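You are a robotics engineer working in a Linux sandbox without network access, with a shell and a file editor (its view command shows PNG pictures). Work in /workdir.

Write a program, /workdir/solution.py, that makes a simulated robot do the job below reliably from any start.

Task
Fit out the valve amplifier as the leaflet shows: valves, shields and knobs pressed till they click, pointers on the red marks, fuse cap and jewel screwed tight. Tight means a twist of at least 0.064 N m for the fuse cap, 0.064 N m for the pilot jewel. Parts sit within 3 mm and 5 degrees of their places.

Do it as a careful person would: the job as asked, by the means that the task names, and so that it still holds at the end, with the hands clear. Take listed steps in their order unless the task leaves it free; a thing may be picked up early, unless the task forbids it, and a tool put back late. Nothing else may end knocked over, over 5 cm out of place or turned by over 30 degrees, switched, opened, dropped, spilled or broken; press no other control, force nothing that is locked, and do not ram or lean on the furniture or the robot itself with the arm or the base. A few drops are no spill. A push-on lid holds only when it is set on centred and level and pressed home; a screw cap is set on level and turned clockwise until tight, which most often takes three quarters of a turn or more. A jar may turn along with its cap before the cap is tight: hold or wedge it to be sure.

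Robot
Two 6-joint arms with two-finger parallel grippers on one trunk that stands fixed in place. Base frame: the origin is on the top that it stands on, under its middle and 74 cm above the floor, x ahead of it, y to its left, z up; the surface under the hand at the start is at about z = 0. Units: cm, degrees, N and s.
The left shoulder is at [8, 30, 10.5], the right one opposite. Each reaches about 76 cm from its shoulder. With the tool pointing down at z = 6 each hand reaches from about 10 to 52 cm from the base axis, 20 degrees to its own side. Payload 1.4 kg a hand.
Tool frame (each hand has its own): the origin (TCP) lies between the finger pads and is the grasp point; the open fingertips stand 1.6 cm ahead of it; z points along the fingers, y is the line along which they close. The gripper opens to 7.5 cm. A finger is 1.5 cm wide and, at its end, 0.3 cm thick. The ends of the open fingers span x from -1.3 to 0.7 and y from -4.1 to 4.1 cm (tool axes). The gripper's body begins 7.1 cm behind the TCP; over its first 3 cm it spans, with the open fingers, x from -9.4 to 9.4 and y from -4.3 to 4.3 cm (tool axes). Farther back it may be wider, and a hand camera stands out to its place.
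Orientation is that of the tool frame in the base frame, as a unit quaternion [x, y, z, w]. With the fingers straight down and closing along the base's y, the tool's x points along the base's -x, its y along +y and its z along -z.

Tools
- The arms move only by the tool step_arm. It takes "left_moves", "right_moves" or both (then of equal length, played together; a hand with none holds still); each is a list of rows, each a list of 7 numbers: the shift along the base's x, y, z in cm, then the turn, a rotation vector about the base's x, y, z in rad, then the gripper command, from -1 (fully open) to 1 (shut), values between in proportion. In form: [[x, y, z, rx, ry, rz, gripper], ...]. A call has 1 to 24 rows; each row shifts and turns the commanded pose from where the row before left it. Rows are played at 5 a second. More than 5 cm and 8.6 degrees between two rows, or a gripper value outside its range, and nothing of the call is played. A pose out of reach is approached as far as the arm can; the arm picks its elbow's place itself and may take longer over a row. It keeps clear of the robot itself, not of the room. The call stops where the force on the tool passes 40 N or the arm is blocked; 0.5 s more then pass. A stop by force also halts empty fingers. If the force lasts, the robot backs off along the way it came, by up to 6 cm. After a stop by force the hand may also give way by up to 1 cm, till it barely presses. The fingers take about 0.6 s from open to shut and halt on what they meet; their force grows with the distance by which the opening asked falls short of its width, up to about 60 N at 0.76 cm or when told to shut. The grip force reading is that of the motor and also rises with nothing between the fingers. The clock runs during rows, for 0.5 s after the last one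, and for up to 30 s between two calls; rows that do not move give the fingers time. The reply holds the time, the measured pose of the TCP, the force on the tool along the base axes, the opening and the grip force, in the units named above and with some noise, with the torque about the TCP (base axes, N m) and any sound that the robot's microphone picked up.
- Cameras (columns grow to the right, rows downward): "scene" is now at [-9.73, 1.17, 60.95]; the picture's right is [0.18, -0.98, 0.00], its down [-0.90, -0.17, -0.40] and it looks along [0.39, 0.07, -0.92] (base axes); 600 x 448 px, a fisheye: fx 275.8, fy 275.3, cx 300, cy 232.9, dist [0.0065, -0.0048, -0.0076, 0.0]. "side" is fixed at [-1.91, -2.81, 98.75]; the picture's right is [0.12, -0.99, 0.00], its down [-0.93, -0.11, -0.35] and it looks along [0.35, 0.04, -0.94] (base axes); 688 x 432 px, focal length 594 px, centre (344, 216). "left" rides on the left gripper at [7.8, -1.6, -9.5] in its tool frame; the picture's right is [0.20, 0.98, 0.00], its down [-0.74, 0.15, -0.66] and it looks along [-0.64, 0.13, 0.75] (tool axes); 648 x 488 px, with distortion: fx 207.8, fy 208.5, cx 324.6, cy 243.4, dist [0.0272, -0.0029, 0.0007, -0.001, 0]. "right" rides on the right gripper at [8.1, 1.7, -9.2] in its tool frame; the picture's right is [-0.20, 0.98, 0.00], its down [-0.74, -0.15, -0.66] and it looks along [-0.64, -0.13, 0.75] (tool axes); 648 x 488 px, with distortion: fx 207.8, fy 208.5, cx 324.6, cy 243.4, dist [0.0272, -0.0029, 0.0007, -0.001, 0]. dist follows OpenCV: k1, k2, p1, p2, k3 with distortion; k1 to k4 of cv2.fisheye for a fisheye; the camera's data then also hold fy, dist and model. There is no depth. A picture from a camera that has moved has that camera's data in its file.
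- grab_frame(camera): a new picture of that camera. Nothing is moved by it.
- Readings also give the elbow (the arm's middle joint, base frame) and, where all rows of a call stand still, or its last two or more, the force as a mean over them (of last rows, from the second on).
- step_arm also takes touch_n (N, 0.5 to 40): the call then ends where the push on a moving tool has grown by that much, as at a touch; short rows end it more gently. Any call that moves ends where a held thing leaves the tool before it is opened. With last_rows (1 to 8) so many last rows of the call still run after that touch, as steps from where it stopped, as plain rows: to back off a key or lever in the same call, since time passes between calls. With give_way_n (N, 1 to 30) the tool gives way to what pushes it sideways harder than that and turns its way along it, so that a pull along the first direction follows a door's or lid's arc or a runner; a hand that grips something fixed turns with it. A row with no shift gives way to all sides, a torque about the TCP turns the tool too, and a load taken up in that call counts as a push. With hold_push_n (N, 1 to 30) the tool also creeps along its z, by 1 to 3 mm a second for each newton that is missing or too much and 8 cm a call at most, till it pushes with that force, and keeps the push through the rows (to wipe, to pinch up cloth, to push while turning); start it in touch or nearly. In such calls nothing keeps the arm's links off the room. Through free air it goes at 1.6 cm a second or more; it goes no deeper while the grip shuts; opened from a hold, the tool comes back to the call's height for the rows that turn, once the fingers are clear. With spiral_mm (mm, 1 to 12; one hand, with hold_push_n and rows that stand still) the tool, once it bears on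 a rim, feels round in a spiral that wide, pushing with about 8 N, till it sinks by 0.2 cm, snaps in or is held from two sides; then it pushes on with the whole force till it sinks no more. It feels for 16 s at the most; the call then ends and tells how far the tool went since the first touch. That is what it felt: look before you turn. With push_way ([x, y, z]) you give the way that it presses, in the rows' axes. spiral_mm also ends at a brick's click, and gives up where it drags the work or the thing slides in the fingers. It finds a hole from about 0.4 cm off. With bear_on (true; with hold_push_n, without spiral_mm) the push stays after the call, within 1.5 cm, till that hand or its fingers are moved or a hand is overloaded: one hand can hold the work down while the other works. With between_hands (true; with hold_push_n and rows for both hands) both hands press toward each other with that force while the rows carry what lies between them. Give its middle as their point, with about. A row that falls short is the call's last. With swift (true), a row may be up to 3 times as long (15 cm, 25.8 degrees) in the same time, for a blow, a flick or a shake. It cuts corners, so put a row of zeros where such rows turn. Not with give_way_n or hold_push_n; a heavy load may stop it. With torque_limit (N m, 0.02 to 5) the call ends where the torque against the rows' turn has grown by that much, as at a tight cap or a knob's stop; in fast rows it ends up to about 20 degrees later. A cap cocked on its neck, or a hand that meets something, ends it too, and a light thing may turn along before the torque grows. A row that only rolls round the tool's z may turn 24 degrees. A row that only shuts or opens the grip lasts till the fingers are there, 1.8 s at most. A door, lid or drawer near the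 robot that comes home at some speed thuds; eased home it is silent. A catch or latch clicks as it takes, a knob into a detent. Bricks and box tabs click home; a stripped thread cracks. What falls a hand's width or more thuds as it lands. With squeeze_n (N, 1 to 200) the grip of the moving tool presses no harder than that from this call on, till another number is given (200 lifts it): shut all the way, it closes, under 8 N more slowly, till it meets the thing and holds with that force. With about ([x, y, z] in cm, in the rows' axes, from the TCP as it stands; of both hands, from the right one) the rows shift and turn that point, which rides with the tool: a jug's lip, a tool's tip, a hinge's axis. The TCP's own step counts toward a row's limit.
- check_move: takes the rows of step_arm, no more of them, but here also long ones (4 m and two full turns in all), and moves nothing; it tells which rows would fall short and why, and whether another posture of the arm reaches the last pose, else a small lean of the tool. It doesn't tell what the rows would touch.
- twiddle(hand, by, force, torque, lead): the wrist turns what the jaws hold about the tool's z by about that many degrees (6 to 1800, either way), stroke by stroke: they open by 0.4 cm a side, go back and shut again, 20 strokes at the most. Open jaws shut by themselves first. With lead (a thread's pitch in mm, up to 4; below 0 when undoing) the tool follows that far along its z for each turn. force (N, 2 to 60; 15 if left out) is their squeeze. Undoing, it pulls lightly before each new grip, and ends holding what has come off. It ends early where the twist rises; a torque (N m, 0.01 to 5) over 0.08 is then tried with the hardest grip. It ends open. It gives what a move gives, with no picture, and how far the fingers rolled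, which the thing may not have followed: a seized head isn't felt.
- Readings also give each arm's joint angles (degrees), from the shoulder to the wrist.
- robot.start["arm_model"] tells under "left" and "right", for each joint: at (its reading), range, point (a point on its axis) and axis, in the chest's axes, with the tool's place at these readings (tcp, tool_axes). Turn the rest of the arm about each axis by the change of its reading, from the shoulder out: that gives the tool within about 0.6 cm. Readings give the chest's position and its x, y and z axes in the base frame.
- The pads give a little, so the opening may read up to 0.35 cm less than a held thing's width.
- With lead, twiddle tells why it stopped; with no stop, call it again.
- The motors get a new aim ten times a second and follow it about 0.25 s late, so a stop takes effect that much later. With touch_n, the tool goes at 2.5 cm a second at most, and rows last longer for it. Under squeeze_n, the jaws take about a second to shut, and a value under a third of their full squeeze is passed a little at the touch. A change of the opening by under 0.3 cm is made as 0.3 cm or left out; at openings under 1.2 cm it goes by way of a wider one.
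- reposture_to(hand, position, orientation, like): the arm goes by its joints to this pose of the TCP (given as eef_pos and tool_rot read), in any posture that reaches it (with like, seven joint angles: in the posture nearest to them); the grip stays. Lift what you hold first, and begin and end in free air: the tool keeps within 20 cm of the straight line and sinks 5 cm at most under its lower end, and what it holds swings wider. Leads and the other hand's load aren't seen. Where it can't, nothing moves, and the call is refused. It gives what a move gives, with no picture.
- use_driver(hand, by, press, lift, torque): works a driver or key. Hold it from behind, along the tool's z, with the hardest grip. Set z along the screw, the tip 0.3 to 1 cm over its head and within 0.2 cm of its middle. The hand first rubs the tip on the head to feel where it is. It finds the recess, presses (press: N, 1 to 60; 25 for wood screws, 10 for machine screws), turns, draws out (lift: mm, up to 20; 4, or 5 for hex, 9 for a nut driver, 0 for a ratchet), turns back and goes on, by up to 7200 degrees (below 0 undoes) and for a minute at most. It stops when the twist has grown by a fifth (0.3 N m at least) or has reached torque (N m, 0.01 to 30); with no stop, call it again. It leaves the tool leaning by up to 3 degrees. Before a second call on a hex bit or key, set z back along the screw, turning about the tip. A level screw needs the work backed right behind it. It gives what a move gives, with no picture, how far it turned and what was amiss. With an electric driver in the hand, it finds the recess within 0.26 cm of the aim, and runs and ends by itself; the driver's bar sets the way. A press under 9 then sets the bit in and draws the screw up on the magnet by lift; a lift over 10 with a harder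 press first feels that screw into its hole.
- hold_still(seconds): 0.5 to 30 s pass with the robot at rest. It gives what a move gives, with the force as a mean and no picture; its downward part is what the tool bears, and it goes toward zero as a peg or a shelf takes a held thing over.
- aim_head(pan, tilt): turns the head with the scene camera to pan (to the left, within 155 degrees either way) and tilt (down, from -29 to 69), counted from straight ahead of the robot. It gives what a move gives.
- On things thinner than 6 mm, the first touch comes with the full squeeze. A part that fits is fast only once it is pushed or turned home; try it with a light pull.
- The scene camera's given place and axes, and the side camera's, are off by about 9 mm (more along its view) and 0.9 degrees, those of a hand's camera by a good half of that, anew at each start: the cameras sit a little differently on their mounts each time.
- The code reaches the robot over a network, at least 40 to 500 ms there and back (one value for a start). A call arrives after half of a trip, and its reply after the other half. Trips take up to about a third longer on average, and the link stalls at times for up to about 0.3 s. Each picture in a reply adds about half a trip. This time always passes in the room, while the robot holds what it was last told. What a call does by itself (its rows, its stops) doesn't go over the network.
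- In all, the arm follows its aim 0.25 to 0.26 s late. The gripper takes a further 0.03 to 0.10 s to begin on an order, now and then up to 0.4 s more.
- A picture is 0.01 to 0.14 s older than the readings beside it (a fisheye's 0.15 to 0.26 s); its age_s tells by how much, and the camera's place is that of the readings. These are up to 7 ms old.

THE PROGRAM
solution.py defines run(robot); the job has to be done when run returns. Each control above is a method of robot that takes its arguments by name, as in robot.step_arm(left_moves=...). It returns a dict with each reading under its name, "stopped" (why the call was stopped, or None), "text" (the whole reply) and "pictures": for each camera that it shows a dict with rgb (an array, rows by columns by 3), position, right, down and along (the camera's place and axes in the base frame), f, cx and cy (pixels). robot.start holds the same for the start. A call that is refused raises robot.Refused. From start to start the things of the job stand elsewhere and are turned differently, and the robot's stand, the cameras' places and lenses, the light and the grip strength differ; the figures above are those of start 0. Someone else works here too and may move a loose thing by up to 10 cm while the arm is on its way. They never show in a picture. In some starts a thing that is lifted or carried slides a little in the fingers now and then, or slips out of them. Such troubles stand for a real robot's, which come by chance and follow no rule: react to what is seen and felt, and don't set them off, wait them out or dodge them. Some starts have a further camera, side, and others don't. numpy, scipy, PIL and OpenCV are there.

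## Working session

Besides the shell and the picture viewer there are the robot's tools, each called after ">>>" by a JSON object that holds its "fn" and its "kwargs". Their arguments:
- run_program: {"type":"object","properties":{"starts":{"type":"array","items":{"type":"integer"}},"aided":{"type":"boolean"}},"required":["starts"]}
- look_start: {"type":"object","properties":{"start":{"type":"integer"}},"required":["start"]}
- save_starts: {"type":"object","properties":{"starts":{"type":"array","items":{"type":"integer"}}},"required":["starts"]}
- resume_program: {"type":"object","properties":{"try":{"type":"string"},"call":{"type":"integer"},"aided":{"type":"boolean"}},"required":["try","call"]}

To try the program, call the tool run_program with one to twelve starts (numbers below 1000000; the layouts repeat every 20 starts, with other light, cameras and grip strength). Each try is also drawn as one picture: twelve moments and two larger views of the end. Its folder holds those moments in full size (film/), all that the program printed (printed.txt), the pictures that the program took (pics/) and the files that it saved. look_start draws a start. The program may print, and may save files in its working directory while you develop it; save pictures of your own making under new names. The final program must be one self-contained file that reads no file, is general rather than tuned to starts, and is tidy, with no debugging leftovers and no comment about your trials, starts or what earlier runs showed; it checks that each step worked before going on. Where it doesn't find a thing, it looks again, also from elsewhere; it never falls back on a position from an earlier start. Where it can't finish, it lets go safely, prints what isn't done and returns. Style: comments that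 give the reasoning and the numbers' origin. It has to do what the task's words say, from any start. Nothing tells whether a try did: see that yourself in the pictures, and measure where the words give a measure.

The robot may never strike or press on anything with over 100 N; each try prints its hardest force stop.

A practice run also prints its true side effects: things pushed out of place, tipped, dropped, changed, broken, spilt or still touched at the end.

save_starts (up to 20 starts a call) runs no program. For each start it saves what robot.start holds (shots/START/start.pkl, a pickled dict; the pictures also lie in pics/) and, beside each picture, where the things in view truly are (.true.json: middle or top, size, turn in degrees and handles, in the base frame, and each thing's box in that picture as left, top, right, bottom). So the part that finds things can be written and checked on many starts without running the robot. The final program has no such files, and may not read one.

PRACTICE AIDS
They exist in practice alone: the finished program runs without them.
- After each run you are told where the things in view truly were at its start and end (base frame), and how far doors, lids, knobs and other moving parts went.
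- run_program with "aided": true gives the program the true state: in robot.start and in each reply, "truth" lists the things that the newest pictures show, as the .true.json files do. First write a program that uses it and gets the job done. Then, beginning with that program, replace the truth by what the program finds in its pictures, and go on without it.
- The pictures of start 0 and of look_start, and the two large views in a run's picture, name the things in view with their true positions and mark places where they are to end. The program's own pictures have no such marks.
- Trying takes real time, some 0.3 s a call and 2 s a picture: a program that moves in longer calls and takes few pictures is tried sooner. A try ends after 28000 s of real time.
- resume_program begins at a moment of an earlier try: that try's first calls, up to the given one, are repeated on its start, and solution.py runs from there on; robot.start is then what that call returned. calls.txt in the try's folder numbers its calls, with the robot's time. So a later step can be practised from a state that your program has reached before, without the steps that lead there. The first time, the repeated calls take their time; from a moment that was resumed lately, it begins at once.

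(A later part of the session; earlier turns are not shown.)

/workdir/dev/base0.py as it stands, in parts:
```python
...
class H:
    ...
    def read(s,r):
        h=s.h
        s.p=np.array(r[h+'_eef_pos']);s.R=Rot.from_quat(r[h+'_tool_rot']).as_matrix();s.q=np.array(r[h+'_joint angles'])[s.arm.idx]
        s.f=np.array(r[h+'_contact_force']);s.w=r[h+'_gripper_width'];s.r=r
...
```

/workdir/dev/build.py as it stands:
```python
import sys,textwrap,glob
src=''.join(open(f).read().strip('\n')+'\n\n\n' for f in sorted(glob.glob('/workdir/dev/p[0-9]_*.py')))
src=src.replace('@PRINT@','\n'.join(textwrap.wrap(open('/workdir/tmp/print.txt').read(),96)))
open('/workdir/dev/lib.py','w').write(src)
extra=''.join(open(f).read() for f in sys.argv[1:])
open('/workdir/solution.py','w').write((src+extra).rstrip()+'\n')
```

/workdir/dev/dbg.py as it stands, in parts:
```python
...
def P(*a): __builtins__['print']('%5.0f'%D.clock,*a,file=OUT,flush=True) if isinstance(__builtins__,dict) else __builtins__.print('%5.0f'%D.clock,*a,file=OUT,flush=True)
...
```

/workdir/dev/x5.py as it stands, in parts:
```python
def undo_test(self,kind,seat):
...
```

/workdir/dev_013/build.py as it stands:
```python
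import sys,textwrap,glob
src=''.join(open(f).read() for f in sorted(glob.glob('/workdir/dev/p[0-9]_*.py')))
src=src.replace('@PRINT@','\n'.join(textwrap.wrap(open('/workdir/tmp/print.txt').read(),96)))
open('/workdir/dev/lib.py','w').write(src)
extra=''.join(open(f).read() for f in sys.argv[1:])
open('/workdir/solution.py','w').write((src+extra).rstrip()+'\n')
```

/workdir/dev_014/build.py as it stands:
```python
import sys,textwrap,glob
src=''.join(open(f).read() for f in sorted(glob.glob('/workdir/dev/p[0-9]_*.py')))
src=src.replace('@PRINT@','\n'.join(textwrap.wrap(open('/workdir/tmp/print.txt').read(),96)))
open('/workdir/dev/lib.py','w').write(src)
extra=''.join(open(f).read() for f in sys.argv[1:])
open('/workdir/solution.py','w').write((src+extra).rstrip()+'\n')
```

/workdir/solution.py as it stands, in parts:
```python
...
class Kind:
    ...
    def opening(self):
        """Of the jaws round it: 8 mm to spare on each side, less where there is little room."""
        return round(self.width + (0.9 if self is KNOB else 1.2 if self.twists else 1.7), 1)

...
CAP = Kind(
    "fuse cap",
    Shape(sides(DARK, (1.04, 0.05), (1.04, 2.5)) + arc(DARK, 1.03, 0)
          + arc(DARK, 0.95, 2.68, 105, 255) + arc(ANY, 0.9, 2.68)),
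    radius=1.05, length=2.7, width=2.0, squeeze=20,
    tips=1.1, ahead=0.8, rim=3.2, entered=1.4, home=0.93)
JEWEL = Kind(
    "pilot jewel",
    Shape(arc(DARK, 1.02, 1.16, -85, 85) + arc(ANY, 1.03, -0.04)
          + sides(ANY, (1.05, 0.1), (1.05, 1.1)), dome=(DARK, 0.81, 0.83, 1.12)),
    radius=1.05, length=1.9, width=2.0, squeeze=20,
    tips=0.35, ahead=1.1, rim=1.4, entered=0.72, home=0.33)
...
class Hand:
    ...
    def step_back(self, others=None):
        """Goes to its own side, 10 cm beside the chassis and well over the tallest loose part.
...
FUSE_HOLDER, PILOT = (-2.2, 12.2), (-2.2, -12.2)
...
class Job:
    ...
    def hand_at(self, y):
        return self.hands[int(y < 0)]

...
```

```bash
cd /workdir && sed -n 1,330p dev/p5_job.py
```

```text
# ---------------------------------------------------------------------------------------------
# The job
# ---------------------------------------------------------------------------------------------

# The seats on the panel, as (x, y).
FUSE_HOLDER, PILOT = (-2.2, 12.2), (-2.2, -12.2)
OCTALS, NOVALS, SHAFTS = ([(x, y) for y in ROWS_Y] for x in (4.8, -0.4, -5.3))
# The leaflet's steps in their order. The red marks lie toward +x from the shafts.
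STEPS = ([(RECTIFIER, OCTALS[0])] + [(POWER, seat) for seat in OCTALS[1:]]
         + [(kind, seat) for kind in (PREAMP, SHIELD) for seat in NOVALS]
         + [(FUSE, FUSE_HOLDER), (CAP, FUSE_HOLDER), (JEWEL, PILOT)]
         + [(KNOB, seat) for seat in SHAFTS])
SCREWED = (CAP, JEWEL)
THREAD, THREAD_TURN = 0.2, 720  # they sink that far in that many degrees: the pitch is 1 mm
# Radius and height of what stands on the bare panel.
FITTINGS = {FUSE_HOLDER: (1.05, 1.7), PILOT: (1.05, 1.4), **dict.fromkeys(OCTALS, (1.8, 1.2)),
            **dict.fromkeys(NOVALS, (1.25, 0.8)), **dict.fromkeys(SHAFTS, (0.5, 1.35))}
BARE_PANEL = [np.array([-6.5, y, 0]) for y in (-12.5, -9.5, 9.5, 12.5)]  # room to set a part down
TALLEST = POWER.ground + POWER.length + 0.2  # no loose part reaches higher

# Poses of the left hand for looking, as (place, tilt, heading); the right one's are mirrored.
PANEL_STANDS = [([-2, 9, 9.5], 15, 0), ([-2, 4, 8], 10, -60), ([-2, 4, 8], 10, 35),
                ([-5, 2, 7], 28, -25), ([-1, 2, 6], 15, -20)]
SURVEY_STANDS = [([-2, 19, 8], 28, 25), ([-3, 27, 8], 15, 0), ([0, 34, 8], 22, -25)]
SEARCH_STANDS = [([5, 25, 9], 20, 20), ([-5, 36, 9], 10, 30)]

# How a part may have moved between the pads: forward, up its axis, and swung about them (rad).
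SLIPS = np.array(list(itertools.product(np.arange(-9, 10) / 10, np.arange(-22, 9) / 10,
                                        np.radians(np.arange(-15, 16, 3)))))
# The edge score that a slip has to win by: a grasp is good to about 2 mm and 2 degrees, but a real
# slide may be of any length.
SLIP_TOLL = np.minimum(SLIPS ** 2 @ [0.3, 0.3, 10], 0.1 + 0.3 * np.abs(SLIPS[:, 2]))


def seat_under(place):
    return next((seat for seat in FITTINGS if np.linalg.norm(place[:2] - seat) < 1), None)


def spacing(part, other):
    """The level distance between two parts."""
    return np.linalg.norm(part.frame[:2, 3] - other.frame[:2, 3])


class Job:
    def __init__(self, robot):
        self.robot, start = robot, robot.start
        arms = {side: Arm(start, side) for side in ("left", "right")}
        seats = {side: inverse(read_pose(start, side)) @ View(start["pictures"][side]).given
                 for side in arms}
        self.calibration, self.obstacles = Calibration(arms, seats), Obstacles()
        self.obstacles.posts = {seat: (*seat, *size) for seat, size in FITTINGS.items()}
        self.hands = [Hand(robot, side, self.calibration, self.obstacles) for side in arms]
        self.hands[0].other, self.hands[1].other = self.hands[::-1]
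        self.steps = list(STEPS)  # those that are left
        self.loose = []    # the parts that have been found and aren't fitted yet
        self.doubted = []  # finds that a close look or a grasp didn't bear out
        self.spots = []    # where parts stood on the bare mat: known to be level ground
        self.seen_by = {}  # for each kind, the hand on whose side it waits
        self.turned = dict.fromkeys(SCREWED, 0.0)  # degrees by which they have been screwed in

    def hand_at(self, y):
        return self.hands[int(y < 0)]

    # ----- getting to know the bench -----

    def find_chassis(self):
        """Roughly, by the head camera: anywhere that both arms can work on it.

        Two thirds of its edges have to show: the table's or the leaflet's can stand in for half.
        """
        grid = level_grid((18, 46), (-18, 18), PANEL_HEIGHT, 2)
        frames = np.vstack([upright(grid, degrees) for degrees in range(-15, 16, 3)])
        for pan, tilt in ((0, 60), (15, 50), (-15, 50)):
            self.robot.aim_head(pan=pan, tilt=tilt)
            view = View(self.robot.grab_frame(camera="scene")["pictures"]["scene"])
            agreed = CHASSIS.evidence(view, frames, hide_nothing, 1.5)[0]
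            if agreed.max() > 0.65 * CHASSIS.size:
                found = frames[agreed.argmax()]
                self.calibration.set_chassis(*found[:2, 3], heading_of(found), spread=2.0)
                return
        raise Failed("the amplifier isn't in sight")

    def calibrate(self, hand):
        """Looks at the panel from postures like those of the work; from high up till it is read."""
        views = []
        for (x, y, z), tilt, heading in PANEL_STANDS:
            z = z if any(view.marks for view in views) else 9.5
            with contextlib.suppress(Failed):  # three of the five will do
                hand.travel(hand.aimed([x, y, z], tilt, heading))
                views.append(hand.look())
        if sum(view.marks > 10 for view in views) < 3:
            raise Failed(f"the {hand.side} camera can't read the panel")
        self.calibration.learn_fingertips(hand.side, views)

    def survey(self, hand, missing=None):
        """Finds the loose parts on this hand's side of the chassis anew.

        It searches the mat. For a missing kind it looks from other places too, and searches the
        table round the mat as well, unless that kind can't stand by itself.
        """
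        for part in [part for part in self.loose if part.frame[1, 3] * hand.sign > 16]:
            self.forget(part)
        self.obstacles.posts[hand.side] = (0, 30 * hand.sign, 13, TALLEST)  # whatever stands there
        hand.opening, views = WIDE_OPEN, []
        for stand in SURVEY_STANDS + (SEARCH_STANDS if missing else []):
            hand.travel(hand.aimed(*stand))
            views.append(hand.look())
        del self.obstacles.posts[hand.side]
        needed = dict.fromkeys(kind for kind, _ in self.steps)
        areas = [(kind, (-11, 14), 39, kind.ground) for kind in needed if kind is not missing]
        if missing:  # a shield is tall enough to fall over when it is moved
            kinds = [missing] + [FALLEN] * (missing is SHIELD)
            levels = [missing.ground] + [TABLE_Z] * (not missing.racked)
            areas += [(kind, (-17, 17), 45, z) for kind in kinds for z in levels]
        finds = []
        for kind, ahead, aside, z in areas:
            grid = level_grid(ahead, sorted([17 * hand.sign, aside * hand.sign]), z, 4)
            hide = self.hiding(kind, grid[0, 0], list(self.obstacles.posts))
            finds += find_parts(views, kind, grid, hide)
        self.adopt(finds)
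        self.seen_by.update({find.kind: hand for find in finds if find in self.loose})

    def adopt(self, finds):
        """Keeps the best finds, one for each place and no more of a kind than are still needed.

        The small fuse also fits pieces of the bigger parts, so these choose first. Each try that
        has failed at a place costs a find there a little: a stray one then drops out, while a true
        one that was only hidden gets another go.
        """
        for find, part in itertools.product(finds, self.doubted):
            find.score -= 0.08 * (part.kind is find.kind and spacing(find, part) < 1.5)
        for find in sorted(finds, key=lambda find: (find.kind is FUSE, -find.score)):
            reach = find.kind.becomes.radius + 0.3
            taken = any(spacing(find, part) < reach + part.kind.becomes.radius
                        for part in self.loose)
            if find.score > find.kind.least_score and not taken:
                self.stand(find, find.frame)
                same = [part for part in self.loose if part.serves_as(find.kind)]
                if len(same) > sum(find.serves_as(kind) for kind, _ in self.steps):
                    self.forget(min(same, key=lambda part: part.score))

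    def stand(self, part, frame):
        """Notes that a loose part stands there."""
        part.frame = frame
        if part not in self.loose:
            self.loose.append(part)
        radius = 1.9 if part.kind is KNOB else part.kind.radius  # out to the pointer's tip
        self.obstacles.posts[part] = (*frame[:2, 3], radius, frame[2, 3] + part.kind.length)

    def forget(self, part):
        """Notes that a part no longer stands loose; gives the post that it was."""
        self.loose.remove(part)
        return self.obstacles.posts.pop(part)

    def prepare(self):
        for hand in self.hands:  # straight up first: the fingers may begin between the valves
            stations = [hand.joints] + [hand.lifted(hand.joints, height, 0) for height in (2, 5)]
            hand.move(hand.path_through([joints for joints in stations if joints is not None]))
            self.obstacles.posts[hand.side] = (0, 30 * hand.sign, 18, TALLEST)  # until the survey
        self.find_chassis()
        for hand in self.hands:
            self.calibrate(hand)
            self.survey(hand)

    # ----- choosing postures -----

    def jaw_gap(self, hand, kind, tools, ground, skip):
        """The gap round the open jaws at these poses; the fingertips may come near the ground."""
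        points = hand_points(kind.opening())
        ground = max(ground, RACK_Z if kind.racked else MAT_Z)
        least = np.where(points[:, 2] > -0.5, ground + 1.2, -np.inf)
        points = np.array([carry(tool, points) for tool in tools])
        points[..., 2] = np.maximum(points[..., 2], least)
        return hand.gap(points.reshape(-1, 3), skip)

    def best_heading(self, hand, kind, held, foot, heights, skip, headings=None):
        """A merit and the heading at which the hand best brings a part's foot to these heights.

        It takes 3 mm round the open jaws and 3 degrees of room in the joints, for the arm's lag.
        Beyond that a cm of gap counts as 30 degrees of room, as 150 of turn from straight out, or
        as a free view of the part's upper half; at a seat the other hand has that view.
        """
        outward, options = hand.outward(foot), []
        jaws = inverse(held)[:3, 1]
        twist = np.degrees(np.arctan2(-jaws[0], jaws[1]))  # the hand's heading on the part
        for heading in outward - twist + np.arange(-90, 91, 10) if headings is None else headings:
            tools = [standing(foot, z, heading) @ inverse(held) for z in heights]
            gap = self.jaw_gap(hand, kind, tools, min(heights), skip)
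            if gap > 0.3:
                merit = min(gap, 1.2) - abs(wrap(heading + twist - outward)) / 150
                options.append((merit, heading, tools))
        best, upper = (-np.inf, None), np.split(kind.hull(), 2)[1] + [*foot[:2], heights[0]]
        for merit, heading, tools in sorted(options, key=lambda option: -option[0]):
            if merit + 0.5 <= best[0]:  # no room in the joints can make up for it
                break
            room = min(hand.arm.room(hand.joints_for(tool)) for tool in tools)
            eye = (tools[-1] @ self.calibration.seat(hand.side))[:3, 3]
            hidden = 0 if seat_under(foot) else self.obstacles.hide(upper, eye, skip).mean()
            merit += min(room, 15) / 30 - hidden
            if room > 3 and merit > best[0]:
                best = (merit, heading)
        return best

    def heading_to_set(self, hand, kind, held, seat):
        """A merit and the part's heading in its seat; only a knob's is given, by its red mark."""
        heights, headings = (kind.home, kind.rim + 2.2), [0] if kind is KNOB else None
        return self.best_heading(hand, kind, held, np.r_[seat, 0], heights, [seat], headings)

    def spot_to_park(self, hand, part, kind, held):
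        """A merit, and a pose to set the part down at from where a fresh grip can take it."""
        after, best = kind.becomes, (-np.inf, None)
        fresh = inverse(after.grip(-15 if after is FALLEN else 25))
        for spot in [] if kind.racked else BARE_PANEL + self.spots:
            if self.obstacles.gap(spot + after.hull() + UP * 2, [part]) < 1.5:
                continue
            heights, turns = spot[2] + np.array([0, 2]), hand.outward(spot) + np.arange(-90, 91, 15)
            for headings in turns[:, None] if after.twists else [None]:  # it binds both grips
                where = (spot, heights, [part], headings)
                again = self.best_heading(hand, after, fresh, *where)[0]
                if again > best[0]:
                    merit, heading = self.best_heading(hand, kind, held, *where)
                    if min(merit, again) > best[0]:
                        best = (min(merit, again), standing(spot, spot[2], heading))
        return best

    def plan(self, part, seat):
        """How best to take a part: hand, kind of grip, tilt, twist and the part's heading.

        A grip with which it can be fitted comes first; failing that, one with which it can be
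        parked where it is easier to get at; failing that, None. A steep grip is the surer one.
        """
        kind, foot, best = part.kind, part.frame[:3, 3], (-np.inf, None)
        hands = [hand for hand in self.hands if foot[1] * hand.sign > -16]
        where = (foot, foot[2] + np.array([0, 3]), [seat_under(foot)],
                 [heading_of(part.frame)] if kind.twists else None)
        ways = [] if kind is FALLEN else [(False, kind, range(0, 50, 5))]
        ways += [(True, kind, range(-30, 55, 5))]
        ways += [(True, way, range(-20, 35, 10)) for way in (SKIRT, BY_SIDE, BY_ENDS)
                 if way.becomes is kind]
        post = self.obstacles.posts.pop(part)
        for parking, way, tilts in ways:
            grips = itertools.product(hands, sorted(tilts, key=abs), way.twists or [0])
            for hand, tilt, twist in grips:
                held, toll = inverse(way.grip(tilt, twist)), abs(tilt) / 80
                merit, heading = self.best_heading(hand, way, held, *where)
                if merit - toll > best[0]:
                    onward = (self.spot_to_park(hand, part, way, held @ way.foot()) if parking
                              else self.heading_to_set(hand, way, held, seat))
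                    if min(merit, onward[0]) - toll > best[0]:
                        best = (min(merit, onward[0]) - toll, (hand, way, tilt, twist, heading))
            if best[1]:
                break
        self.obstacles.posts[part] = post
        return best[1]

    def screwing_arc(self, hand, kind, seat):
        """The least tilt that leaves the hand a stroke of 60 degrees, and the stroke's headings."""
        headings = hand.outward([*seat, 0]) + np.arange(75, -76, -7.5)  # clockwise
        for tilt in (10, 15, 20, 25, 30, 35):
            tools = [standing(seat, kind.home, heading) @ kind.grip(tilt) for heading in headings]
            free = [self.jaw_gap(hand, kind, [tool], 0, [seat]) > 0.8
                    and hand.arm.room(hand.joints_for(tool)) > 4 for tool in tools]
            arcs = [headings[first:first + 9] for first in range(len(headings) - 8)
                    if all(free[first:first + 9])]
            if arcs:
                return tilt, arcs[len(arcs) // 2]
        raise Failed(f"there is no room to turn the {kind.name}")

    # ----- seeing a part from close by -----

    def hiding(self, kind, place, skip=()):
        """A test for the points of a part there that its socket, other things or fingers hide."""
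        seat, floor = seat_under(place), RACK_Z if kind.racked else -np.inf
        if seat and kind.radius < FITTINGS[seat][0]:
            floor = FITTINGS[seat][1]

        def hide(points, view):
            eye = view.frame[:3, 3]
            hidden = (points[..., 2] < floor) | self.obstacles.hide(points, eye, [seat, *skip])
            for tool, width in view.fingers:
                hidden |= behind_fingers(points, eye, tool, width)
            return hidden
        return hide

    def sight(self, views, part, reach, depths=(0,)):
        """The pose of a standing part within `reach` cm of where it should be, and its score."""
        kind, (x, y, z) = part.kind, part.frame[:3, 3]
        shape, hide = kind.at_rest, self.hiding(kind, part.frame[:3, 3], [part])
        grid = np.array([level_grid((x - reach, x + reach), (y - reach, y + reach), z + depth, 10)
                         for depth in depths])
        turns = heading_of(part.frame) + (np.arange(-18, 19, 6) if kind.twists else np.zeros(1))
        frames = np.vstack([upright(grid, degrees) for degrees in turns])
        found = frames[shape.score(views, frames, hide, 1.0).argmax()]
        cover = np.diag([0.4, 0.4, 0.15, 0.01, 0.01, 0.1 if kind.twists else 0.001]) ** 2
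        found = shape.fit(views, found, cover, hide)
        score = shape.score(views, found[None], hide)[0]
        return standing(found[:2, 3], found[2, 3], heading_of(found)), score

    def shows(self, view, part):
        """Whether the view should show enough of a part to judge by: 30 % of its edges."""
        hide = self.hiding(part.kind, part.frame[:3, 3], [part])
        return part.kind.at_rest.outline(view, part.frame[None], hide)[-1].mean() > 0.3

    def has_left(self, view, part):
        """Whether a part that the view should show plainly isn't at its place.

        A false alarm costs a survey, so its score has to be as low as half that of a poor find.
        """
        (x, y, z), shape = part.frame[:3, 3], part.kind.at_rest
        grid = level_grid((x - 0.7, x + 0.7), (y - 0.7, y + 0.7), z, 7)
        hide = self.hiding(part.kind, part.frame[:3, 3], [part])
        agreed, shown = shape.evidence(view, upright(grid, heading_of(part.frame)), hide, 1.0)
        return shown.min() > 0.3 * shape.size and (agreed / shown).max() < 0.23

    def watch(self, holder, tools, seat, tried):
        """Brings the other hand's camera to where it sees the held part best; gives that place.

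        Best is unhidden, square to the holder's own camera, near, and away from the places `tried`.
        The watcher's fingers point 40 degrees past the part, so they hide neither it nor the print.
        """
        watcher, frame = holder.other, tools[0] @ holder.held
        target, shape = frame[:3, 3] * [1, 1, 0], holder.part.kind.shape
        own_eye = (tools[0] @ self.calibration.seat(holder.side))[:3, 3] * [1, 1, 0]
        places = itertools.product(range(20, 111, 15), range(19, 36, 4), range(11, 21, 3))
        options = []
        for bearing, distance, height in places:
            way = yaw(-watcher.sign * bearing)[:, 0]
            eye = target - way * distance + UP * height
            points = carry(frame, shape.edges(carry(inverse(frame), [eye]))[0][0])
            hidden = self.obstacles.hide(points, eye, [seat])
```

```bash
cd /workdir && sed -n 330,720p dev/p5_job.py; ls runs/026_start87; tail -5 runs/026_start87/calls.txt; tail -5 runs/026_start88/calls.txt; cat runs/026_start87/printed.txt
```

```text
            hidden = self.obstacles.hide(points, eye, [seat])
            hidden |= behind_fingers(points, eye, tools[0], holder.width)
            merit = (0.5 * abs(np.cross(way, unit(target - own_eye))[2]) - hidden.mean()
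                     - np.hypot(distance, height) / 50
                     - sum(np.exp(-np.linalg.norm(eye - other) / 6) for other in tried))
            axes = pointing(30, -watcher.sign * (bearing - 40))
            goal = pose(eye - axes @ self.calibration.seat(watcher.side)[:3, 3], axes)
            options.append((merit, eye, goal))
        watcher.opening = 1.5
        postures = [holder.joints] + [holder.need_joints(tool) for tool in tools]
        for _, eye, goal in sorted(options, key=lambda option: -option[0]):
            if watcher.gap(carry(goal, hand_points(watcher.opening))) > 2:
                joints = watcher.joints_for(goal)
                if (watcher.arm.room(joints) > 3
                        and all(watcher.apart(joints, others) > 3 for others in postures)
                        and (path := watcher.way_to(joints))):
                    watcher.move(path)
                    return eye
        raise Failed(f"the {watcher.side} hand finds no place to watch from")

    def measure(self, hand, seat):
        """Where the held part's foot truly is, by both cameras; corrects the pose it is held in.

        The pads fix it across the jaws; along them it may have slid or swung. Edges behind it can
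        feign that in one pair of pictures, so the scores add up from look to look, the older ones
        fading. An edge point in sight costs 0.15, so that hiding behind a finger gains nothing.
        """
        kind, views = hand.part.kind, [hand.other.look(), hand.look()]
        tool, hide = hand.true(), self.hiding(kind, np.array(seat))
        start, pads, across = tool @ hand.grasped, carry(tool, [0, 0, kind.ahead]), tool[:3, 1]
        slopes = np.array([[*start[:3, 0], 0, 0, 0], [*start[:3, 2], 0, 0, 0],
                           [*np.cross(across, start[:3, 3] - pads), *across]])
        frames = np.array([nudged(start, step) for step in SLIPS @ slopes])
        agreed, shown = sum(kind.shape.evidence(view, frames, hide, 0.8) for view in views)
        scores = (agreed - 0.15 * shown) / (2 * kind.shape.size) - SLIP_TOLL
        hand.belief = 0.7 * hand.belief + scores
        # The fine fit may add half a step of SLIPS, and the error of the cameras' own places.
        cover = (slopes.T @ np.diag([0.12, 0.12, 0.025]) ** 2 @ slopes
                 + np.diag([0.12] * 3 + [0.012] * 3) ** 2)
        found = kind.shape.fit(views, frames[hand.belief.argmax()], cover, hide)
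        hand.held = inverse(tool) @ found
        return found[:3, 3]

    # ----- handling -----

    def search_for(self, kind):
        """The loose parts of a kind; while none is known, the hands look for them by turns."""
        hands = sorted(self.hands, key=lambda hand: hand is not self.seen_by.get(kind)) * 2
        while not (parts := [part for part in self.loose if part.serves_as(kind)]):
            if not hands:
                self.doubted.clear()  # the next search gives them another chance
                raise Failed(f"no {kind.name} is in sight")
            self.survey(hands.pop(0), kind)
        return parts

    def take(self, kind, seat):
        """Picks up a part of this kind; gives the hand that holds it."""
        for attempt in range(5):
            # The inner ones first: they are in the way of the others.
            for part in sorted(self.search_for(kind), key=lambda part: abs(part.frame[1, 3])):
                if plan := self.plan(part, seat):
                    if self.grasp(part, *plan, wary=attempt == 0):
                        return plan[0]
                    break
            else:  # what bars the way may not be there, nor may the part
                if attempt > 0:
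                    self.doubted.append(part)
                self.survey(self.hand_at(part.frame[1, 3]))
        raise Failed(f"the {kind.name} couldn't be picked up")

    def is_as_known(self, hand, part, reach, wary):
        """Whether a look from close by shows the part within `reach` cm; notes its exact place.

        Someone may have moved it, or (which a `wary` hand checks) a neighbour into the hand's way.
        Where known things hide nearly all of it, the earlier looks have to do.
        """
        view = hand.look()
        found, score = self.sight([view], part, reach)
        if score > 0.32:  # less than a find needs, since it is known what to expect where
            self.stand(part, found)
        elif self.shows(view, part):
            self.forget(part)
            return False
        near = [other for other in self.loose if other is not part and spacing(part, other) < 16]
        return not (wary and any(self.has_left(view, other) for other in near))

    def grasp(self, part, hand, kind, tilt, twist, heading, wary):
        """Looks at the part from just above it, takes it and lifts it; False if it wasn't taken."""
        over = kind.length - kind.tips  # that much higher, the fingertips are level with its top
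        part.frame = standing(part.frame[:2, 3], part.frame[2, 3], heading)

        def tool(rise=0):
            return hand.leaned(raised(part.frame, rise) @ kind.grip(tilt, twist))

        hand.opening = kind.opening()
        hand.travel(tool(over + 2.2))
        if known := self.is_as_known(hand, part, 1.5, wary):
            hand.settle(tool(over + 0.6), 0.12)
            known = self.is_as_known(hand, part, 0.4, wary)
        if known:
            hand.slide(tool())
            hand.grip(0, kind.squeeze)
        if not known or not hand.holds(kind):
            hand.grip(kind.opening())
            hand.slide(tool(over + 2.2))
            self.doubted.append(part)
            self.survey(hand)
            return False
        hand.part, part.kind = part, kind
        hand.held = inverse(hand.true()) @ part.frame @ kind.foot()
        hand.held[1, 3] = 0  # the jaws have centred it
        hand.grasped = hand.held
        self.forget(part)
        x, y, z = place = part.frame[:3, 3]
        if z < RACK_Z and kind.racked:
            self.obstacles.posts[x, y] = (x, y, 3, RACK_Z)  # its piece of the rack
        elif z < RACK_Z and kind.shape is not FALLEN.shape:
            self.spots.append(place)
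        hand.slide(tool(kind.rim + 1.5 if seat_under(place) else 3))
        return True

    def let_go(self, hand, frame):
        """Opens the jaws and lifts them off the part, which then counts as standing at `frame`."""
        part, tool = hand.part, hand.true()
        hand.part = hand.held = None
        hand.grip(part.kind.opening())
        part.kind = part.kind.becomes
        self.stand(part, frame)
        above = hand.leaned(raised(tool, part.kind.length - part.kind.tips + 1.4))
        try:
            hand.slide(above)
        except Failed:  # the robot takes a brushing finger for a hold, and stops where that ends
            hand.slide(above)

    def set_down(self, hand, spot):
        """Stands the held part there. It aims 5 mm too deep, so that it is down for certain."""
        def tool(rise):
            return raised(spot, rise) @ inverse(hand.held)

        hand.travel(tool(3.5))
        hand.settle(tool(2 if hand.part.kind.racked else 0.8), 0.15)
        hand.slide(tool(-0.5), 0.3)
        self.let_go(hand, spot)

    def set_on(self, hand, seat, heading):
        """Lowers the held part into its seat as far as it goes without a push.

        It is centred to a millimetre just over the rim. The sockets' chamfers take up the rest; the
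        threads and the shafts have less play than that, so on their rim the robot feels its way in.
        """
        kind = hand.part.kind

        def tool(z):
            return standing(seat, z, heading) @ inverse(hand.held)

        def miss():
            hand.look()
            foot = (hand.true() @ hand.held)[:3, 3]
            return np.linalg.norm(foot[:2] - seat), foot[2] - kind.entered

        hand.travel(tool(kind.rim + 2.2))
        eyes = []
        for _ in range(3):
            hand.belief = 0  # a touch on the seat may have moved the part
            eyes.append(self.watch(hand, [tool(kind.rim + 1.2), tool(kind.entered)], seat, eyes))
            hand.settle(tool(kind.rim + 1.2), 0.15, tries=2)
            self.measure(hand, seat)
            for _ in range(4):
                hand.settle(tool(kind.rim + 0.3), 0.06)
                if np.linalg.norm(self.measure(hand, seat)[:2] - seat) < 0.1:
                    break
            hand.slide(tool(kind.entered - 0.8), 0.4)  # the soft arm makes a few newtons of that
            aside, above = miss()
            if aside < 0.3 and 0 < above < 1.3:
                hand.feel_in()
                aside, above = miss()
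            if aside < 0.25 and above < 0:
                return
            hand.slide(tool(kind.rim + 1.2))
        raise Failed(f"the {kind.name} doesn't go into its seat")

    def press_home(self, hand, seat, heading):
        """Pushes harder step by step until the click, then eases off; push fits take up to 45 N."""
        kind = hand.part.kind

        def tool(z=None):
            z = (hand.true() @ hand.held)[2, 3] if z is None else z
            return standing(seat, z, heading) @ inverse(hand.held)

        for newtons in range(8, 48, 3):
            if hand.clicks or not hand.press(tool(), [newtons - 1.5, newtons]):
                break
        if not hand.stopped:
            hand.press(tool(), np.linspace(newtons - 3, 0, 4)[1:])
        if not hand.clicks:
            hand.slide(tool(kind.rim + 1.2))
            raise Failed(f"the {kind.name} doesn't click")

    def tighten(self, kind, seat):
        """Screws the part in about its own axis, in strokes of 60 degrees.

        A stroke ends where the torque has grown by 0.1 N m, half as much again as the 0.064 that is
        asked; the pads slip at about 0.2, which spares the thread. The part is tight when two
        strokes running end so near the thread's end. Before that it is the fingertips that catch
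        on the base, so the next grip is a millimetre higher.
        """
        hand = self.hand_at(seat[1])
        hand.other.step_back()
        tilt, headings = self.screwing_arc(hand, kind, seat)
        over = kind.length - kind.tips

        def tool(heading, rise):
            return standing(seat, kind.home + THREAD + rise, heading) @ kind.grip(tilt)

        hand.opening = kind.opening()
        hand.travel(tool(headings[-1], over + 2))
        hand.look()
        hand.settle(tool(headings[-1], over + 0.6), 0.1)
        hand.look()
        hand.slide(tool(headings[-1], 0.4))  # the hand sinks that much once its joints turn back
        stops, tight = 0, False
        for _ in range(24):
            beyond = self.turned[kind] - THREAD_TURN
            early = beyond < -120
            stroke = [hand.need_joints(tool(heading, 0.1 * stops * early)) for heading in headings]
            hand.arrive(stroke[::-1] + stroke[:1], 0.12, 3)
            # If it turns on and on, the pads slip and need a harder squeeze.
            hand.grip(0, kind.squeeze + float(np.clip((beyond - 120) / 20, 0, 30)))
            gripped, before = hand.holds(kind), heading_of(hand.read)
            if gripped:
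                stops = 0 if hand.play_joints(stroke[1:], torque_limit=0.1) else stops + 1
                self.turned[kind] += wrap(before - heading_of(hand.read))
            hand.grip(kind.opening())
            tight = gripped and not early and stops >= 2
            if tight or not gripped or stops >= 4:
                break
        hand.slide(hand.leaned(raised(hand.true(), over + 1.5)))
        if not tight:
            raise Failed(f"the {kind.name} doesn't screw tight")

    # ----- one step of the leaflet -----

    def fetch(self, kind, seat):
        """The hand that holds a part for this seat, and the part's heading there.

        A part that can't get there in its first grip is set down and taken anew, by either hand.
        """
        for _ in range(4):
            hand = next((hand for hand in self.hands if hand.part), None) or self.take(kind, seat)
            heading = self.heading_to_set(hand, kind, hand.held, seat)[1]
            if heading is not None and hand.part.kind is kind:
                return hand, heading
            spot = self.spot_to_park(hand, hand.part, hand.part.kind, hand.held)[1]
            self.set_down(hand, hand.part.frame if spot is None else spot)
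        raise Failed(f"the {kind.name} can't be brought to its seat")

    def fit(self, kind, seat):
        """One go at a step. A part that isn't right stays a loose one, to be taken off again."""
        hand, heading = self.fetch(kind, seat)
        part, pushed = hand.part, kind not in (FUSE, *SCREWED)
        hand.clicks = 0
        self.set_on(hand, seat, heading)
        if pushed:
            self.press_home(hand, seat, heading)
        self.let_go(hand, standing(seat, kind.home + THREAD * (kind in SCREWED), 0))
        found, score = self.sight([hand.other.look(), hand.look()], part, 0.3, (0, 0.3, 0.6))
        if kind is KNOB and abs(heading_of(found)) > 3.5:  # 5 degrees, less the cameras' error
            self.stand(part, found)
            raise Failed("the pointer isn't on its red mark")
        if not pushed and score < 0.15:  # no click tells of these, and little of the fuse shows
            self.forget(part)
            raise Failed(f"the {kind.name} hasn't stayed in its seat")
        self.obstacles.posts[seat] = self.forget(part)

    # ----- the whole -----

    def recover(self):
        """Brings the hands up into free air after a mishap."""
        for hand in self.hands:
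            with contextlib.suppress(Failed):
                if hand.has_lost_part():
                    hand.part = hand.held = None
                    hand.grip(1.5)
                higher = hand.lifted(hand.joints, 3, 0)
                if hand.true()[2, 3] < 6 and higher is not None:
                    hand.move(hand.path_through([hand.joints, higher]))

    def insist(self, action, *arguments):
        """Has up to four goes at an action."""
        for goes_left in (3, 2, 1, 0):
            try:
                return action(*arguments)
            except Failed as trouble:
                if not goes_left:
                    raise
                print(f"Trying again: {trouble}.")
                self.recover()

    def work(self):
        self.insist(self.prepare)
        while self.steps:
            kind, seat = self.steps[0]
            self.insist(self.fit, kind, seat)
            if kind in SCREWED:
                self.insist(self.tighten, kind, seat)
            del self.steps[0]

    def put_away(self, hand):
        """Sets the held part back where it came from, or else down on any free spot."""
        try:
            self.set_down(hand, hand.part.frame)
        except Failed:
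            self.recover()
            if hand.part:
                spot = self.spot_to_park(hand, hand.part, hand.part.kind, hand.held)[1]
                self.set_down(hand, hand.part.frame if spot is None else spot)

    def withdraw(self):
        """Lets go of what a hand still holds and takes both hands away from the amplifier."""
        self.recover()
        for hand in sorted(self.hands, key=lambda hand: hand.part is None):
            with contextlib.suppress(Failed):
                if hand.part:
                    self.put_away(hand)
                if self.calibration.located():  # else there is no telling where the way is clear
                    hand.step_back()


def run(robot):
    job = Job(robot)
    try:
        job.work()
    except (Failed, robot.Refused) as trouble:
        print(f"Giving up: {trouble}.")
    job.withdraw()
    undone = ", ".join(kind.name for kind, _ in job.steps)
    print(f"Not done: {undone}." if undone else "All parts are fitted.")
calls.txt
film
film.png
pics
printed.txt
solution.py
692 1457.7 s grab_frame
693 1458.3 s grab_frame
694 1460.5 s step_arm
695 1464.1 s step_arm
696 1467.5 s step_arm
728 1442.2 s grab_frame
729 1442.7 s grab_frame
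730 1444.7 s step_arm
731 1448.0 s step_arm
732 1451.3 s step_arm
All parts are fitted.
```

```bash
cd /workdir && python3 - <<'E'
s=open('dev/x5.py').read()
head=s[:s.index('def work(self):')]
open('dev/x7.py','w').write(head+'''_work=Job.work
def work(self):
    _work(self)
    P('UNDO turned',{k.name:round(v) for k,v in self.turned.items()})
    for kind,seat in ((CAP,FUSE_HOLDER),(JEWEL,PILOT)):
        self.hand_at(seat[1]).other.step_back()
        self.hand_at(seat[1]).opening=kind.opening()
        undo_test(self,kind,seat)
Job.work=work
''')
E
python3 dev/build.py dev/dbg.py dev/x7.py && python3 -m py_compile solution.py && echo ok; grep UNDO runs/020_*/out.txt | head -30
```

```text
ok
runs/020_start38/out.txt:  339 UNDO before fuse cap (array([-2.2 , 12.2 ,  0.93]), -16)
runs/020_start38/out.txt:  355 UNDO mz -0.04
runs/020_start38/out.txt:  357 UNDO fuse cap 0.064 stopped hand turned 1.3 (array([-2.2 , 12.2 ,  0.93]), -16) (array([-2.2 , 12.2 ,  0.93]), -15)
runs/020_start38/out.txt:  365 UNDO mz 0.04
runs/020_start38/out.txt:  366 UNDO fuse cap 0.064 stopped hand turned 1.0 (array([-2.2 , 12.2 ,  0.93]), -15) (array([-2.2 , 12.2 ,  0.93]), -14)
runs/020_start38/out.txt:  378 UNDO mz -0.09
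runs/020_start38/out.txt:  379 UNDO fuse cap 0.2 free hand turned 29.2 (array([-2.2 , 12.2 ,  0.93]), -14) (array([-2.2 , 12.2 ,  0.93]), 15)
runs/020_start38/out.txt:  390 UNDO mz -0.04
runs/020_start38/out.txt:  391 UNDO fuse cap 0.064 free hand turned 29.4 (array([-2.2 , 12.2 ,  0.93]), 15) (array([-2.2 , 12.2 ,  0.93]), 44)
runs/020_start38/out.txt:  401 UNDO mz -0.08
runs/020_start38/out.txt:  403 UNDO fuse cap 0.064 free hand turned 29.4 (array([-2.2 , 12.2 ,  0.93]), 43) (array([-2.2 , 12.2 ,  0.93]), 72)
runs/020_start38/out.txt:  413 UNDO mz -0.07
runs/020_start38/out.txt:  414 UNDO fuse cap 0.08 free hand turned 29.0 (array([-2.2 , 12.2 ,  0.93]), 72) (array([-2.2 , 12.2 ,  0.93]), 101)
runs/020_start38/out.txt:  615 UNDO before pilot jewel (array([ -2.2 , -12.2 ,   0.33]), -64)
runs/020_start38/out.txt:  628 UNDO mz 0.04
runs/020_start38/out.txt:  629 UNDO pilot jewel 0.064 stopped hand turned 1.4 (array([ -2.2 , -12.2 ,   0.33]), -64) (array([ -2.2 , -12.2 ,   0.33]), -65)
runs/020_start38/out.txt:  638 UNDO mz 0.06
runs/020_start38/out.txt:  639 UNDO pilot jewel 0.064 stopped hand turned 1.5 (array([ -2.2 , -12.2 ,   0.33]), -65) (array([ -2.2 , -12.2 ,   0.33]), -66)
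runs/020_start38/out.txt:  650 UNDO mz -0.03
runs/020_start38/out.txt:  651 UNDO pilot jewel 0.2 free hand turned 29.3 (array([ -2.2 , -12.2 ,   0.33]), -66) (array([ -2.2 , -12.2 ,   0.33]), -44)
runs/020_start38/out.txt:  662 UNDO mz -0.03
runs/020_start38/out.txt:  663 UNDO pilot jewel 0.064 free hand turned 29.1 (array([ -2.2 , -12.2 ,   0.33]), -44) (array([ -2.2 , -12.2 ,   0.33]), -14)
runs/020_start38/out.txt:  674 UNDO mz -0.09
runs/020_start38/out.txt:  675 UNDO pilot jewel 0.064 free hand turned 29.7 (array([ -2.2 , -12.2 ,   0.33]), -13) (array([ -2.2 , -12.2 ,   0.33]), 16)
runs/020_start38/out.txt:  690 UNDO mz -0.07
runs/020_start38/out.txt:  691 UNDO pilot jewel 0.08 free hand turned 29.4 (array([ -2.2 , -12.2 ,   0.33]), 16) (array([ -2.2 , -12.2 ,   0.33]), 46)
runs/020_start41/out.txt:  414 UNDO before fuse cap (array([-2.18, 12.16,  0.93]), -46)
runs/020_start41/out.txt:  431 UNDO mz -0.03
runs/020_start41/out.txt:  432 UNDO fuse cap 0.064 stopped hand turned 0.8 (array([-2.18, 12.16,  0.93]), -46) (array([-2.18, 12.16,  0.93]), -45)
runs/020_start41/out.txt:  441 UNDO mz 0.04
```

>>> {"fn": "run_program", "kwargs": {"starts": [87,88,91,105,109], "aided": true}}

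```text
start 87: the program ran to its end; ended at 1678 s after 811 calls; force stops 0; side effects: none; picture: runs/027_start87/film.png
truly, at the start (base frame, cm): amplifier chassis middle [28.2, 1.7, 6.4], turned -92.0 degrees; mains fuse middle [31.2, 32.7, 2.7], turned -92.0 degrees; rectifier valve middle [31.0, 26.2, 5.6], turned -92.0 degrees; power valve middle [37.7, 32.4, 6.3], turned -92.0 degrees; power valve middle [37.5, 25.9, 6.3], turned -92.0 degrees; preamp valve middle [36.4, -22.0, 3.8], turned -92.0 degrees; preamp valve middle [36.2, -27.0, 3.8], turned -92.0 degrees; preamp valve middle [36.1, -32.0, 3.8], turned -92.0 degrees; valve shield middle [29.0, -19.8, 4.0], turned -92.0 degrees; valve shield middle [28.8, -26.0, 4.0], turned -92.0 degrees; valve shield middle [28.6, -32.2, 4.0], turned -92.0 degrees; fuse cap middle [23.5, 31.9, 2.5], turned -92.0 degrees; pilot jewel middle [23.3, 25.4, 2.1], turned -92.0 degrees; pointer knob middle [22.0, -19.1, 2.2], turned -57.0 degrees; pointer knob middle [21.7, -25.6, 2.2], turned -142.0 degrees; pointer knob middle [21.6, -31.6, 2.2], turned -77.0 degrees
truly, at the end (base frame, cm): amplifier chassis middle [28.2, 1.7, 6.4], turned -92.0 degrees; rectifier valve middle [33.2, 7.4, 10.5], turned -154.0 degrees; power valve middle [32.8, -4.2, 11.2], turned 179.0 degrees; power valve middle [33.0, 1.6, 11.2], turned -151.0 degrees; preamp valve middle [28.0, 7.6, 9.3], turned -77.0 degrees; preamp valve middle [27.8, 1.8, 9.3], turned -81.0 degrees; preamp valve middle [27.6, -4.0, 9.3], turned -76.0 degrees; valve shield middle [28.0, 7.6, 9.4], turned -96.0 degrees; valve shield middle [27.8, 1.8, 9.4], turned -56.0 degrees; valve shield middle [27.6, -4.0, 9.4], turned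 -34.0 degrees; fuse cap middle [26.4, 14.0, 8.8], turned 62.0 degrees; pilot jewel middle [25.6, -10.4, 7.8], turned 7.0 degrees; pointer knob middle [23.3, 7.7, 7.9], turned -92.0 degrees; pointer knob middle [23.1, 1.9, 7.9], turned -92.0 degrees; pointer knob middle [22.9, -3.9, 7.9], turned -92.0 degrees; amplifier job board middle [29.7, 1.7, 1.5], turned -92.0 degrees
All parts are fitted.

start 88: the program ran to its end; ended at 1632 s after 824 calls; force stops 0; side effects: none; picture: runs/027_start88/film.png
truly, at the start (base frame, cm): amplifier chassis middle [27.5, -3.0, 6.4], turned -90.0 degrees; mains fuse middle [29.5, 28.0, 2.7], turned -90.0 degrees; rectifier valve middle [29.5, 21.5, 5.6], turned -90.0 degrees; power valve middle [36.0, 28.0, 6.3], turned -90.0 degrees; power valve middle [36.0, 21.5, 6.3], turned -90.0 degrees; preamp valve middle [36.5, -26.5, 3.8], turned -90.0 degrees; preamp valve middle [36.5, -31.5, 3.8], turned -90.0 degrees; preamp valve middle [36.5, -36.5, 3.8], turned -90.0 degrees; valve shield middle [29.0, -24.5, 4.0], turned -90.0 degrees; valve shield middle [29.0, -30.7, 4.0], turned -90.0 degrees; valve shield middle [29.0, -36.9, 4.0], turned -90.0 degrees; fuse cap middle [21.8, 27.0, 2.5], turned -90.0 degrees; pilot jewel middle [21.8, 20.5, 2.1], turned -90.0 degrees; pointer knob middle [22.0, -24.1, 2.2], turned -55.0 degrees; pointer knob middle [21.9, -30.6, 2.2], turned -140.0 degrees; pointer knob middle [22.0, -36.5, 2.2], turned -75.0 degrees
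truly, at the end (base frame, cm): amplifier chassis middle [27.5, -3.0, 6.4], turned -90.0 degrees; rectifier valve middle [32.3, 2.8, 10.5], turned -136.0 degrees; power valve middle [32.3, -8.8, 11.2], turned -162.0 degrees; power valve middle [32.3, -3.0, 11.2], turned -145.0 degrees; preamp valve middle [27.1, 2.8, 9.3], turned -71.0 degrees; preamp valve middle [27.1, -3.0, 9.3], turned -76.0 degrees; preamp valve middle [27.1, -8.8, 9.3], turned -65.0 degrees; valve shield middle [27.1, 2.8, 9.4], turned -89.0 degrees; valve shield middle [27.1, -3.0, 9.4], turned -64.0 degrees; valve shield middle [27.1, -8.8, 9.4], turned -50.0 degrees; fuse cap middle [25.3, 9.2, 8.8], turned 13.0 degrees; pilot jewel middle [25.3, -15.2, 7.8], turned 41.0 degrees; pointer knob middle [22.4, 2.8, 7.9], turned -90.0 degrees; pointer knob middle [22.4, -3.0, 7.9], turned -90.0 degrees; pointer knob middle [22.4, -8.8, 7.9], turned -91.0 degrees; amplifier job board middle [29.0, -3.0, 1.5], turned -90.0 degrees
All parts are fitted.

start 91: the program ran to its end; ended at 1562 s after 784 calls; force stops 0; side effects: none; picture: runs/027_start91/film.png
truly, at the start (base frame, cm): amplifier chassis middle [33.3, 1.5, 6.4], turned -89.0 degrees; mains fuse middle [34.8, 32.6, 2.7], turned -89.0 degrees; rectifier valve middle [34.9, 26.1, 5.6], turned -89.0 degrees; power valve middle [41.3, 32.7, 6.3], turned -89.0 degrees; power valve middle [41.4, 26.2, 6.3], turned -89.0 degrees; preamp valve middle [42.7, -21.8, 3.8], turned -89.0 degrees; preamp valve middle [42.8, -26.8, 3.8], turned -89.0 degrees; preamp valve middle [42.9, -31.8, 3.8], turned -89.0 degrees; valve shield middle [35.2, -19.9, 4.0], turned -89.0 degrees; valve shield middle [35.3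, -26.1, 4.0], turned -89.0 degrees; valve shield middle [35.4, -32.3, 4.0], turned -89.0 degrees; fuse cap middle [27.1, 31.4, 2.5], turned -89.0 degrees; pilot jewel middle [27.2, 24.9, 2.1], turned -89.0 degrees; pointer knob middle [28.2, -19.6, 2.2], turned -54.0 degrees; pointer knob middle [28.2, -26.1, 2.2], turned -139.0 degrees; pointer knob middle [28.4, -32.1, 2.2], turned -74.0 degrees
truly, at the end (base frame, cm): amplifier chassis middle [33.3, 1.5, 6.4], turned -89.0 degrees; rectifier valve middle [38.0, 7.4, 10.5], turned -146.0 degrees; power valve middle [38.2, -4.2, 11.2], turned -170.0 degrees; power valve middle [38.1, 1.6, 11.2], turned -155.0 degrees; preamp valve middle [32.8, 7.3, 9.3], turned -76.0 degrees; preamp valve middle [32.9, 1.5, 9.3], turned -83.0 degrees; preamp valve middle [33.0, -4.3, 9.3], turned -71.0 degrees; valve shield middle [32.8, 7.3, 9.4], turned -85.0 degrees; valve shield middle [32.9, 1.5, 9.4], turned -79.0 degrees; valve shield middle [33.0, -4.3, 9.4], turned -58.0 degrees; fuse cap middle [30.9, 13.7, 8.8], turned 4.0 degrees; pilot jewel middle [31.3, -10.7, 7.8], turned -44.0 degrees; pointer knob middle [28.2, 7.2, 7.9], turned -89.0 degrees; pointer knob middle [28.3, 1.4, 7.9], turned -89.0 degrees; pointer knob middle [28.4, -4.4, 7.9], turned -90.0 degrees; amplifier job board middle [34.8, 1.6, 1.5], turned -89.0 degrees
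All parts are fitted.

start 105: the program ran to its end; ended at 1619 s after 820 calls; force stops 1, the hardest at 40 N; side effects: none; picture: runs/027_start105/film.png
truly, at the start (base frame, cm): amplifier chassis middle [27.5, -2.6, 6.4], turned -91.0 degrees; mains fuse middle [30.2, 28.3, 2.7], turned -91.0 degrees; rectifier valve middle [30.1, 21.8, 5.6], turned -91.0 degrees; power valve middle [36.7, 28.1, 6.3], turned -91.0 degrees; power valve middle [36.6, 21.6, 6.3], turned -91.0 degrees; preamp valve middle [35.9, -26.4, 3.8], turned -91.0 degrees; preamp valve middle [35.8, -31.4, 3.8], turned -91.0 degrees; preamp valve middle [35.6, -36.4, 3.8], turned -91.0 degrees; valve shield middle [28.4, -24.2, 4.0], turned -91.0 degrees; valve shield middle [28.3, -30.4, 4.0], turned -91.0 degrees; valve shield middle [28.1, -36.6, 4.0], turned -91.0 degrees; fuse cap middle [22.5, 27.5, 2.5], turned -91.0 degrees; pilot jewel middle [22.3, 21.0, 2.1], turned -91.0 degrees; pointer knob middle [21.4, -23.6, 2.2], turned -56.0 degrees; pointer knob middle [21.2, -30.1, 2.2], turned -141.0 degrees; pointer knob middle [21.2, -36.0, 2.2], turned -76.0 degrees
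truly, at the end (base frame, cm): amplifier chassis middle [27.5, -2.7, 6.4], turned -91.0 degrees; rectifier valve middle [32.4, 3.0, 10.5], turned -158.0 degrees; power valve middle [32.1, -8.6, 11.2], turned -173.0 degrees; power valve middle [32.3, -2.8, 11.2], turned -148.0 degrees; preamp valve middle [27.2, 3.2, 9.3], turned -82.0 degrees; preamp valve middle [27.1, -2.6, 9.3], turned -75.0 degrees; preamp valve middle [26.9, -8.4, 9.3], turned -71.0 degrees; valve shield middle [27.2, 3.2, 9.4], turned -67.0 degrees; valve shield middle [27.1, -2.6, 9.4], turned -33.0 degrees; valve shield middle [26.9, -8.4, 9.4], turned -17.0 degrees; fuse cap middle [25.6, 9.6, 8.8], turned -64.0 degrees; pilot jewel middle [25.0, -14.8, 7.8], turned 18.0 degrees; pointer knob middle [22.3, -8.3, 7.9], turned -92.0 degrees; pointer knob middle [22.6, 3.3, 7.9], turned -92.0 degrees; pointer knob middle [22.4, -2.5, 7.9], turned -92.0 degrees; amplifier job board middle [29.0, -2.7, 1.5], turned -91.0 degrees
All parts are fitted.

start 109: the program ran to its end; ended at 1710 s after 768 calls; force stops 0; side effects: none; picture: runs/027_start109/film.png
truly, at the start (base frame, cm): amplifier chassis middle [32.5, 7.0, 6.4], turned -90.0 degrees; mains fuse middle [34.5, 38.0, 2.7], turned -90.0 degrees; rectifier valve middle [34.5, 31.5, 5.6], turned -90.0 degrees; power valve middle [41.0, 38.0, 6.3], turned -90.0 degrees; power valve middle [41.0, 31.5, 6.3], turned -90.0 degrees; preamp valve middle [41.5, -16.5, 3.8], turned -90.0 degrees; preamp valve middle [41.5, -21.5, 3.8], turned -90.0 degrees; preamp valve middle [41.5, -26.5, 3.8], turned -90.0 degrees; valve shield middle [34.0, -14.5, 4.0], turned -90.0 degrees; valve shield middle [34.0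, -20.7, 4.0], turned -90.0 degrees; valve shield middle [34.0, -26.9, 4.0], turned -90.0 degrees; fuse cap middle [26.8, 37.0, 2.5], turned -90.0 degrees; pilot jewel middle [26.8, 30.5, 2.1], turned -90.0 degrees; pointer knob middle [27.0, -14.1, 2.2], turned -55.0 degrees; pointer knob middle [26.9, -20.6, 2.2], turned -140.0 degrees; pointer knob middle [27.0, -26.5, 2.2], turned -75.0 degrees
truly, at the end (base frame, cm): amplifier chassis middle [32.5, 7.0, 6.4], turned -90.0 degrees; rectifier valve middle [37.3, 12.8, 10.5], turned -154.0 degrees; power valve middle [37.3, 1.2, 11.2], turned 111.0 degrees; power valve middle [37.3, 7.0, 11.2], turned -151.0 degrees; preamp valve middle [32.1, 12.8, 9.3], turned -82.0 degrees; preamp valve middle [32.1, 7.0, 9.3], turned -78.0 degrees; preamp valve middle [32.1, 1.2, 9.3], turned -85.0 degrees; valve shield middle [32.1, 12.8, 9.4], turned -86.0 degrees; valve shield middle [32.1, 7.0, 9.4], turned -91.0 degrees; valve shield middle [32.1, 1.2, 9.4], turned -66.0 degrees; fuse cap middle [30.3, 19.2, 8.8], turned 8.0 degrees; pilot jewel middle [30.3, -5.2, 7.8], turned -9.0 degrees; pointer knob middle [27.4, 7.0, 7.9], turned -91.0 degrees; pointer knob middle [27.4, 12.8, 7.9], turned -90.0 degrees; pointer knob middle [27.4, 1.2, 7.9], turned -91.0 degrees; amplifier job board middle [34.0, 7.0, 1.5], turned -90.0 degrees
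All parts are fitted.
```

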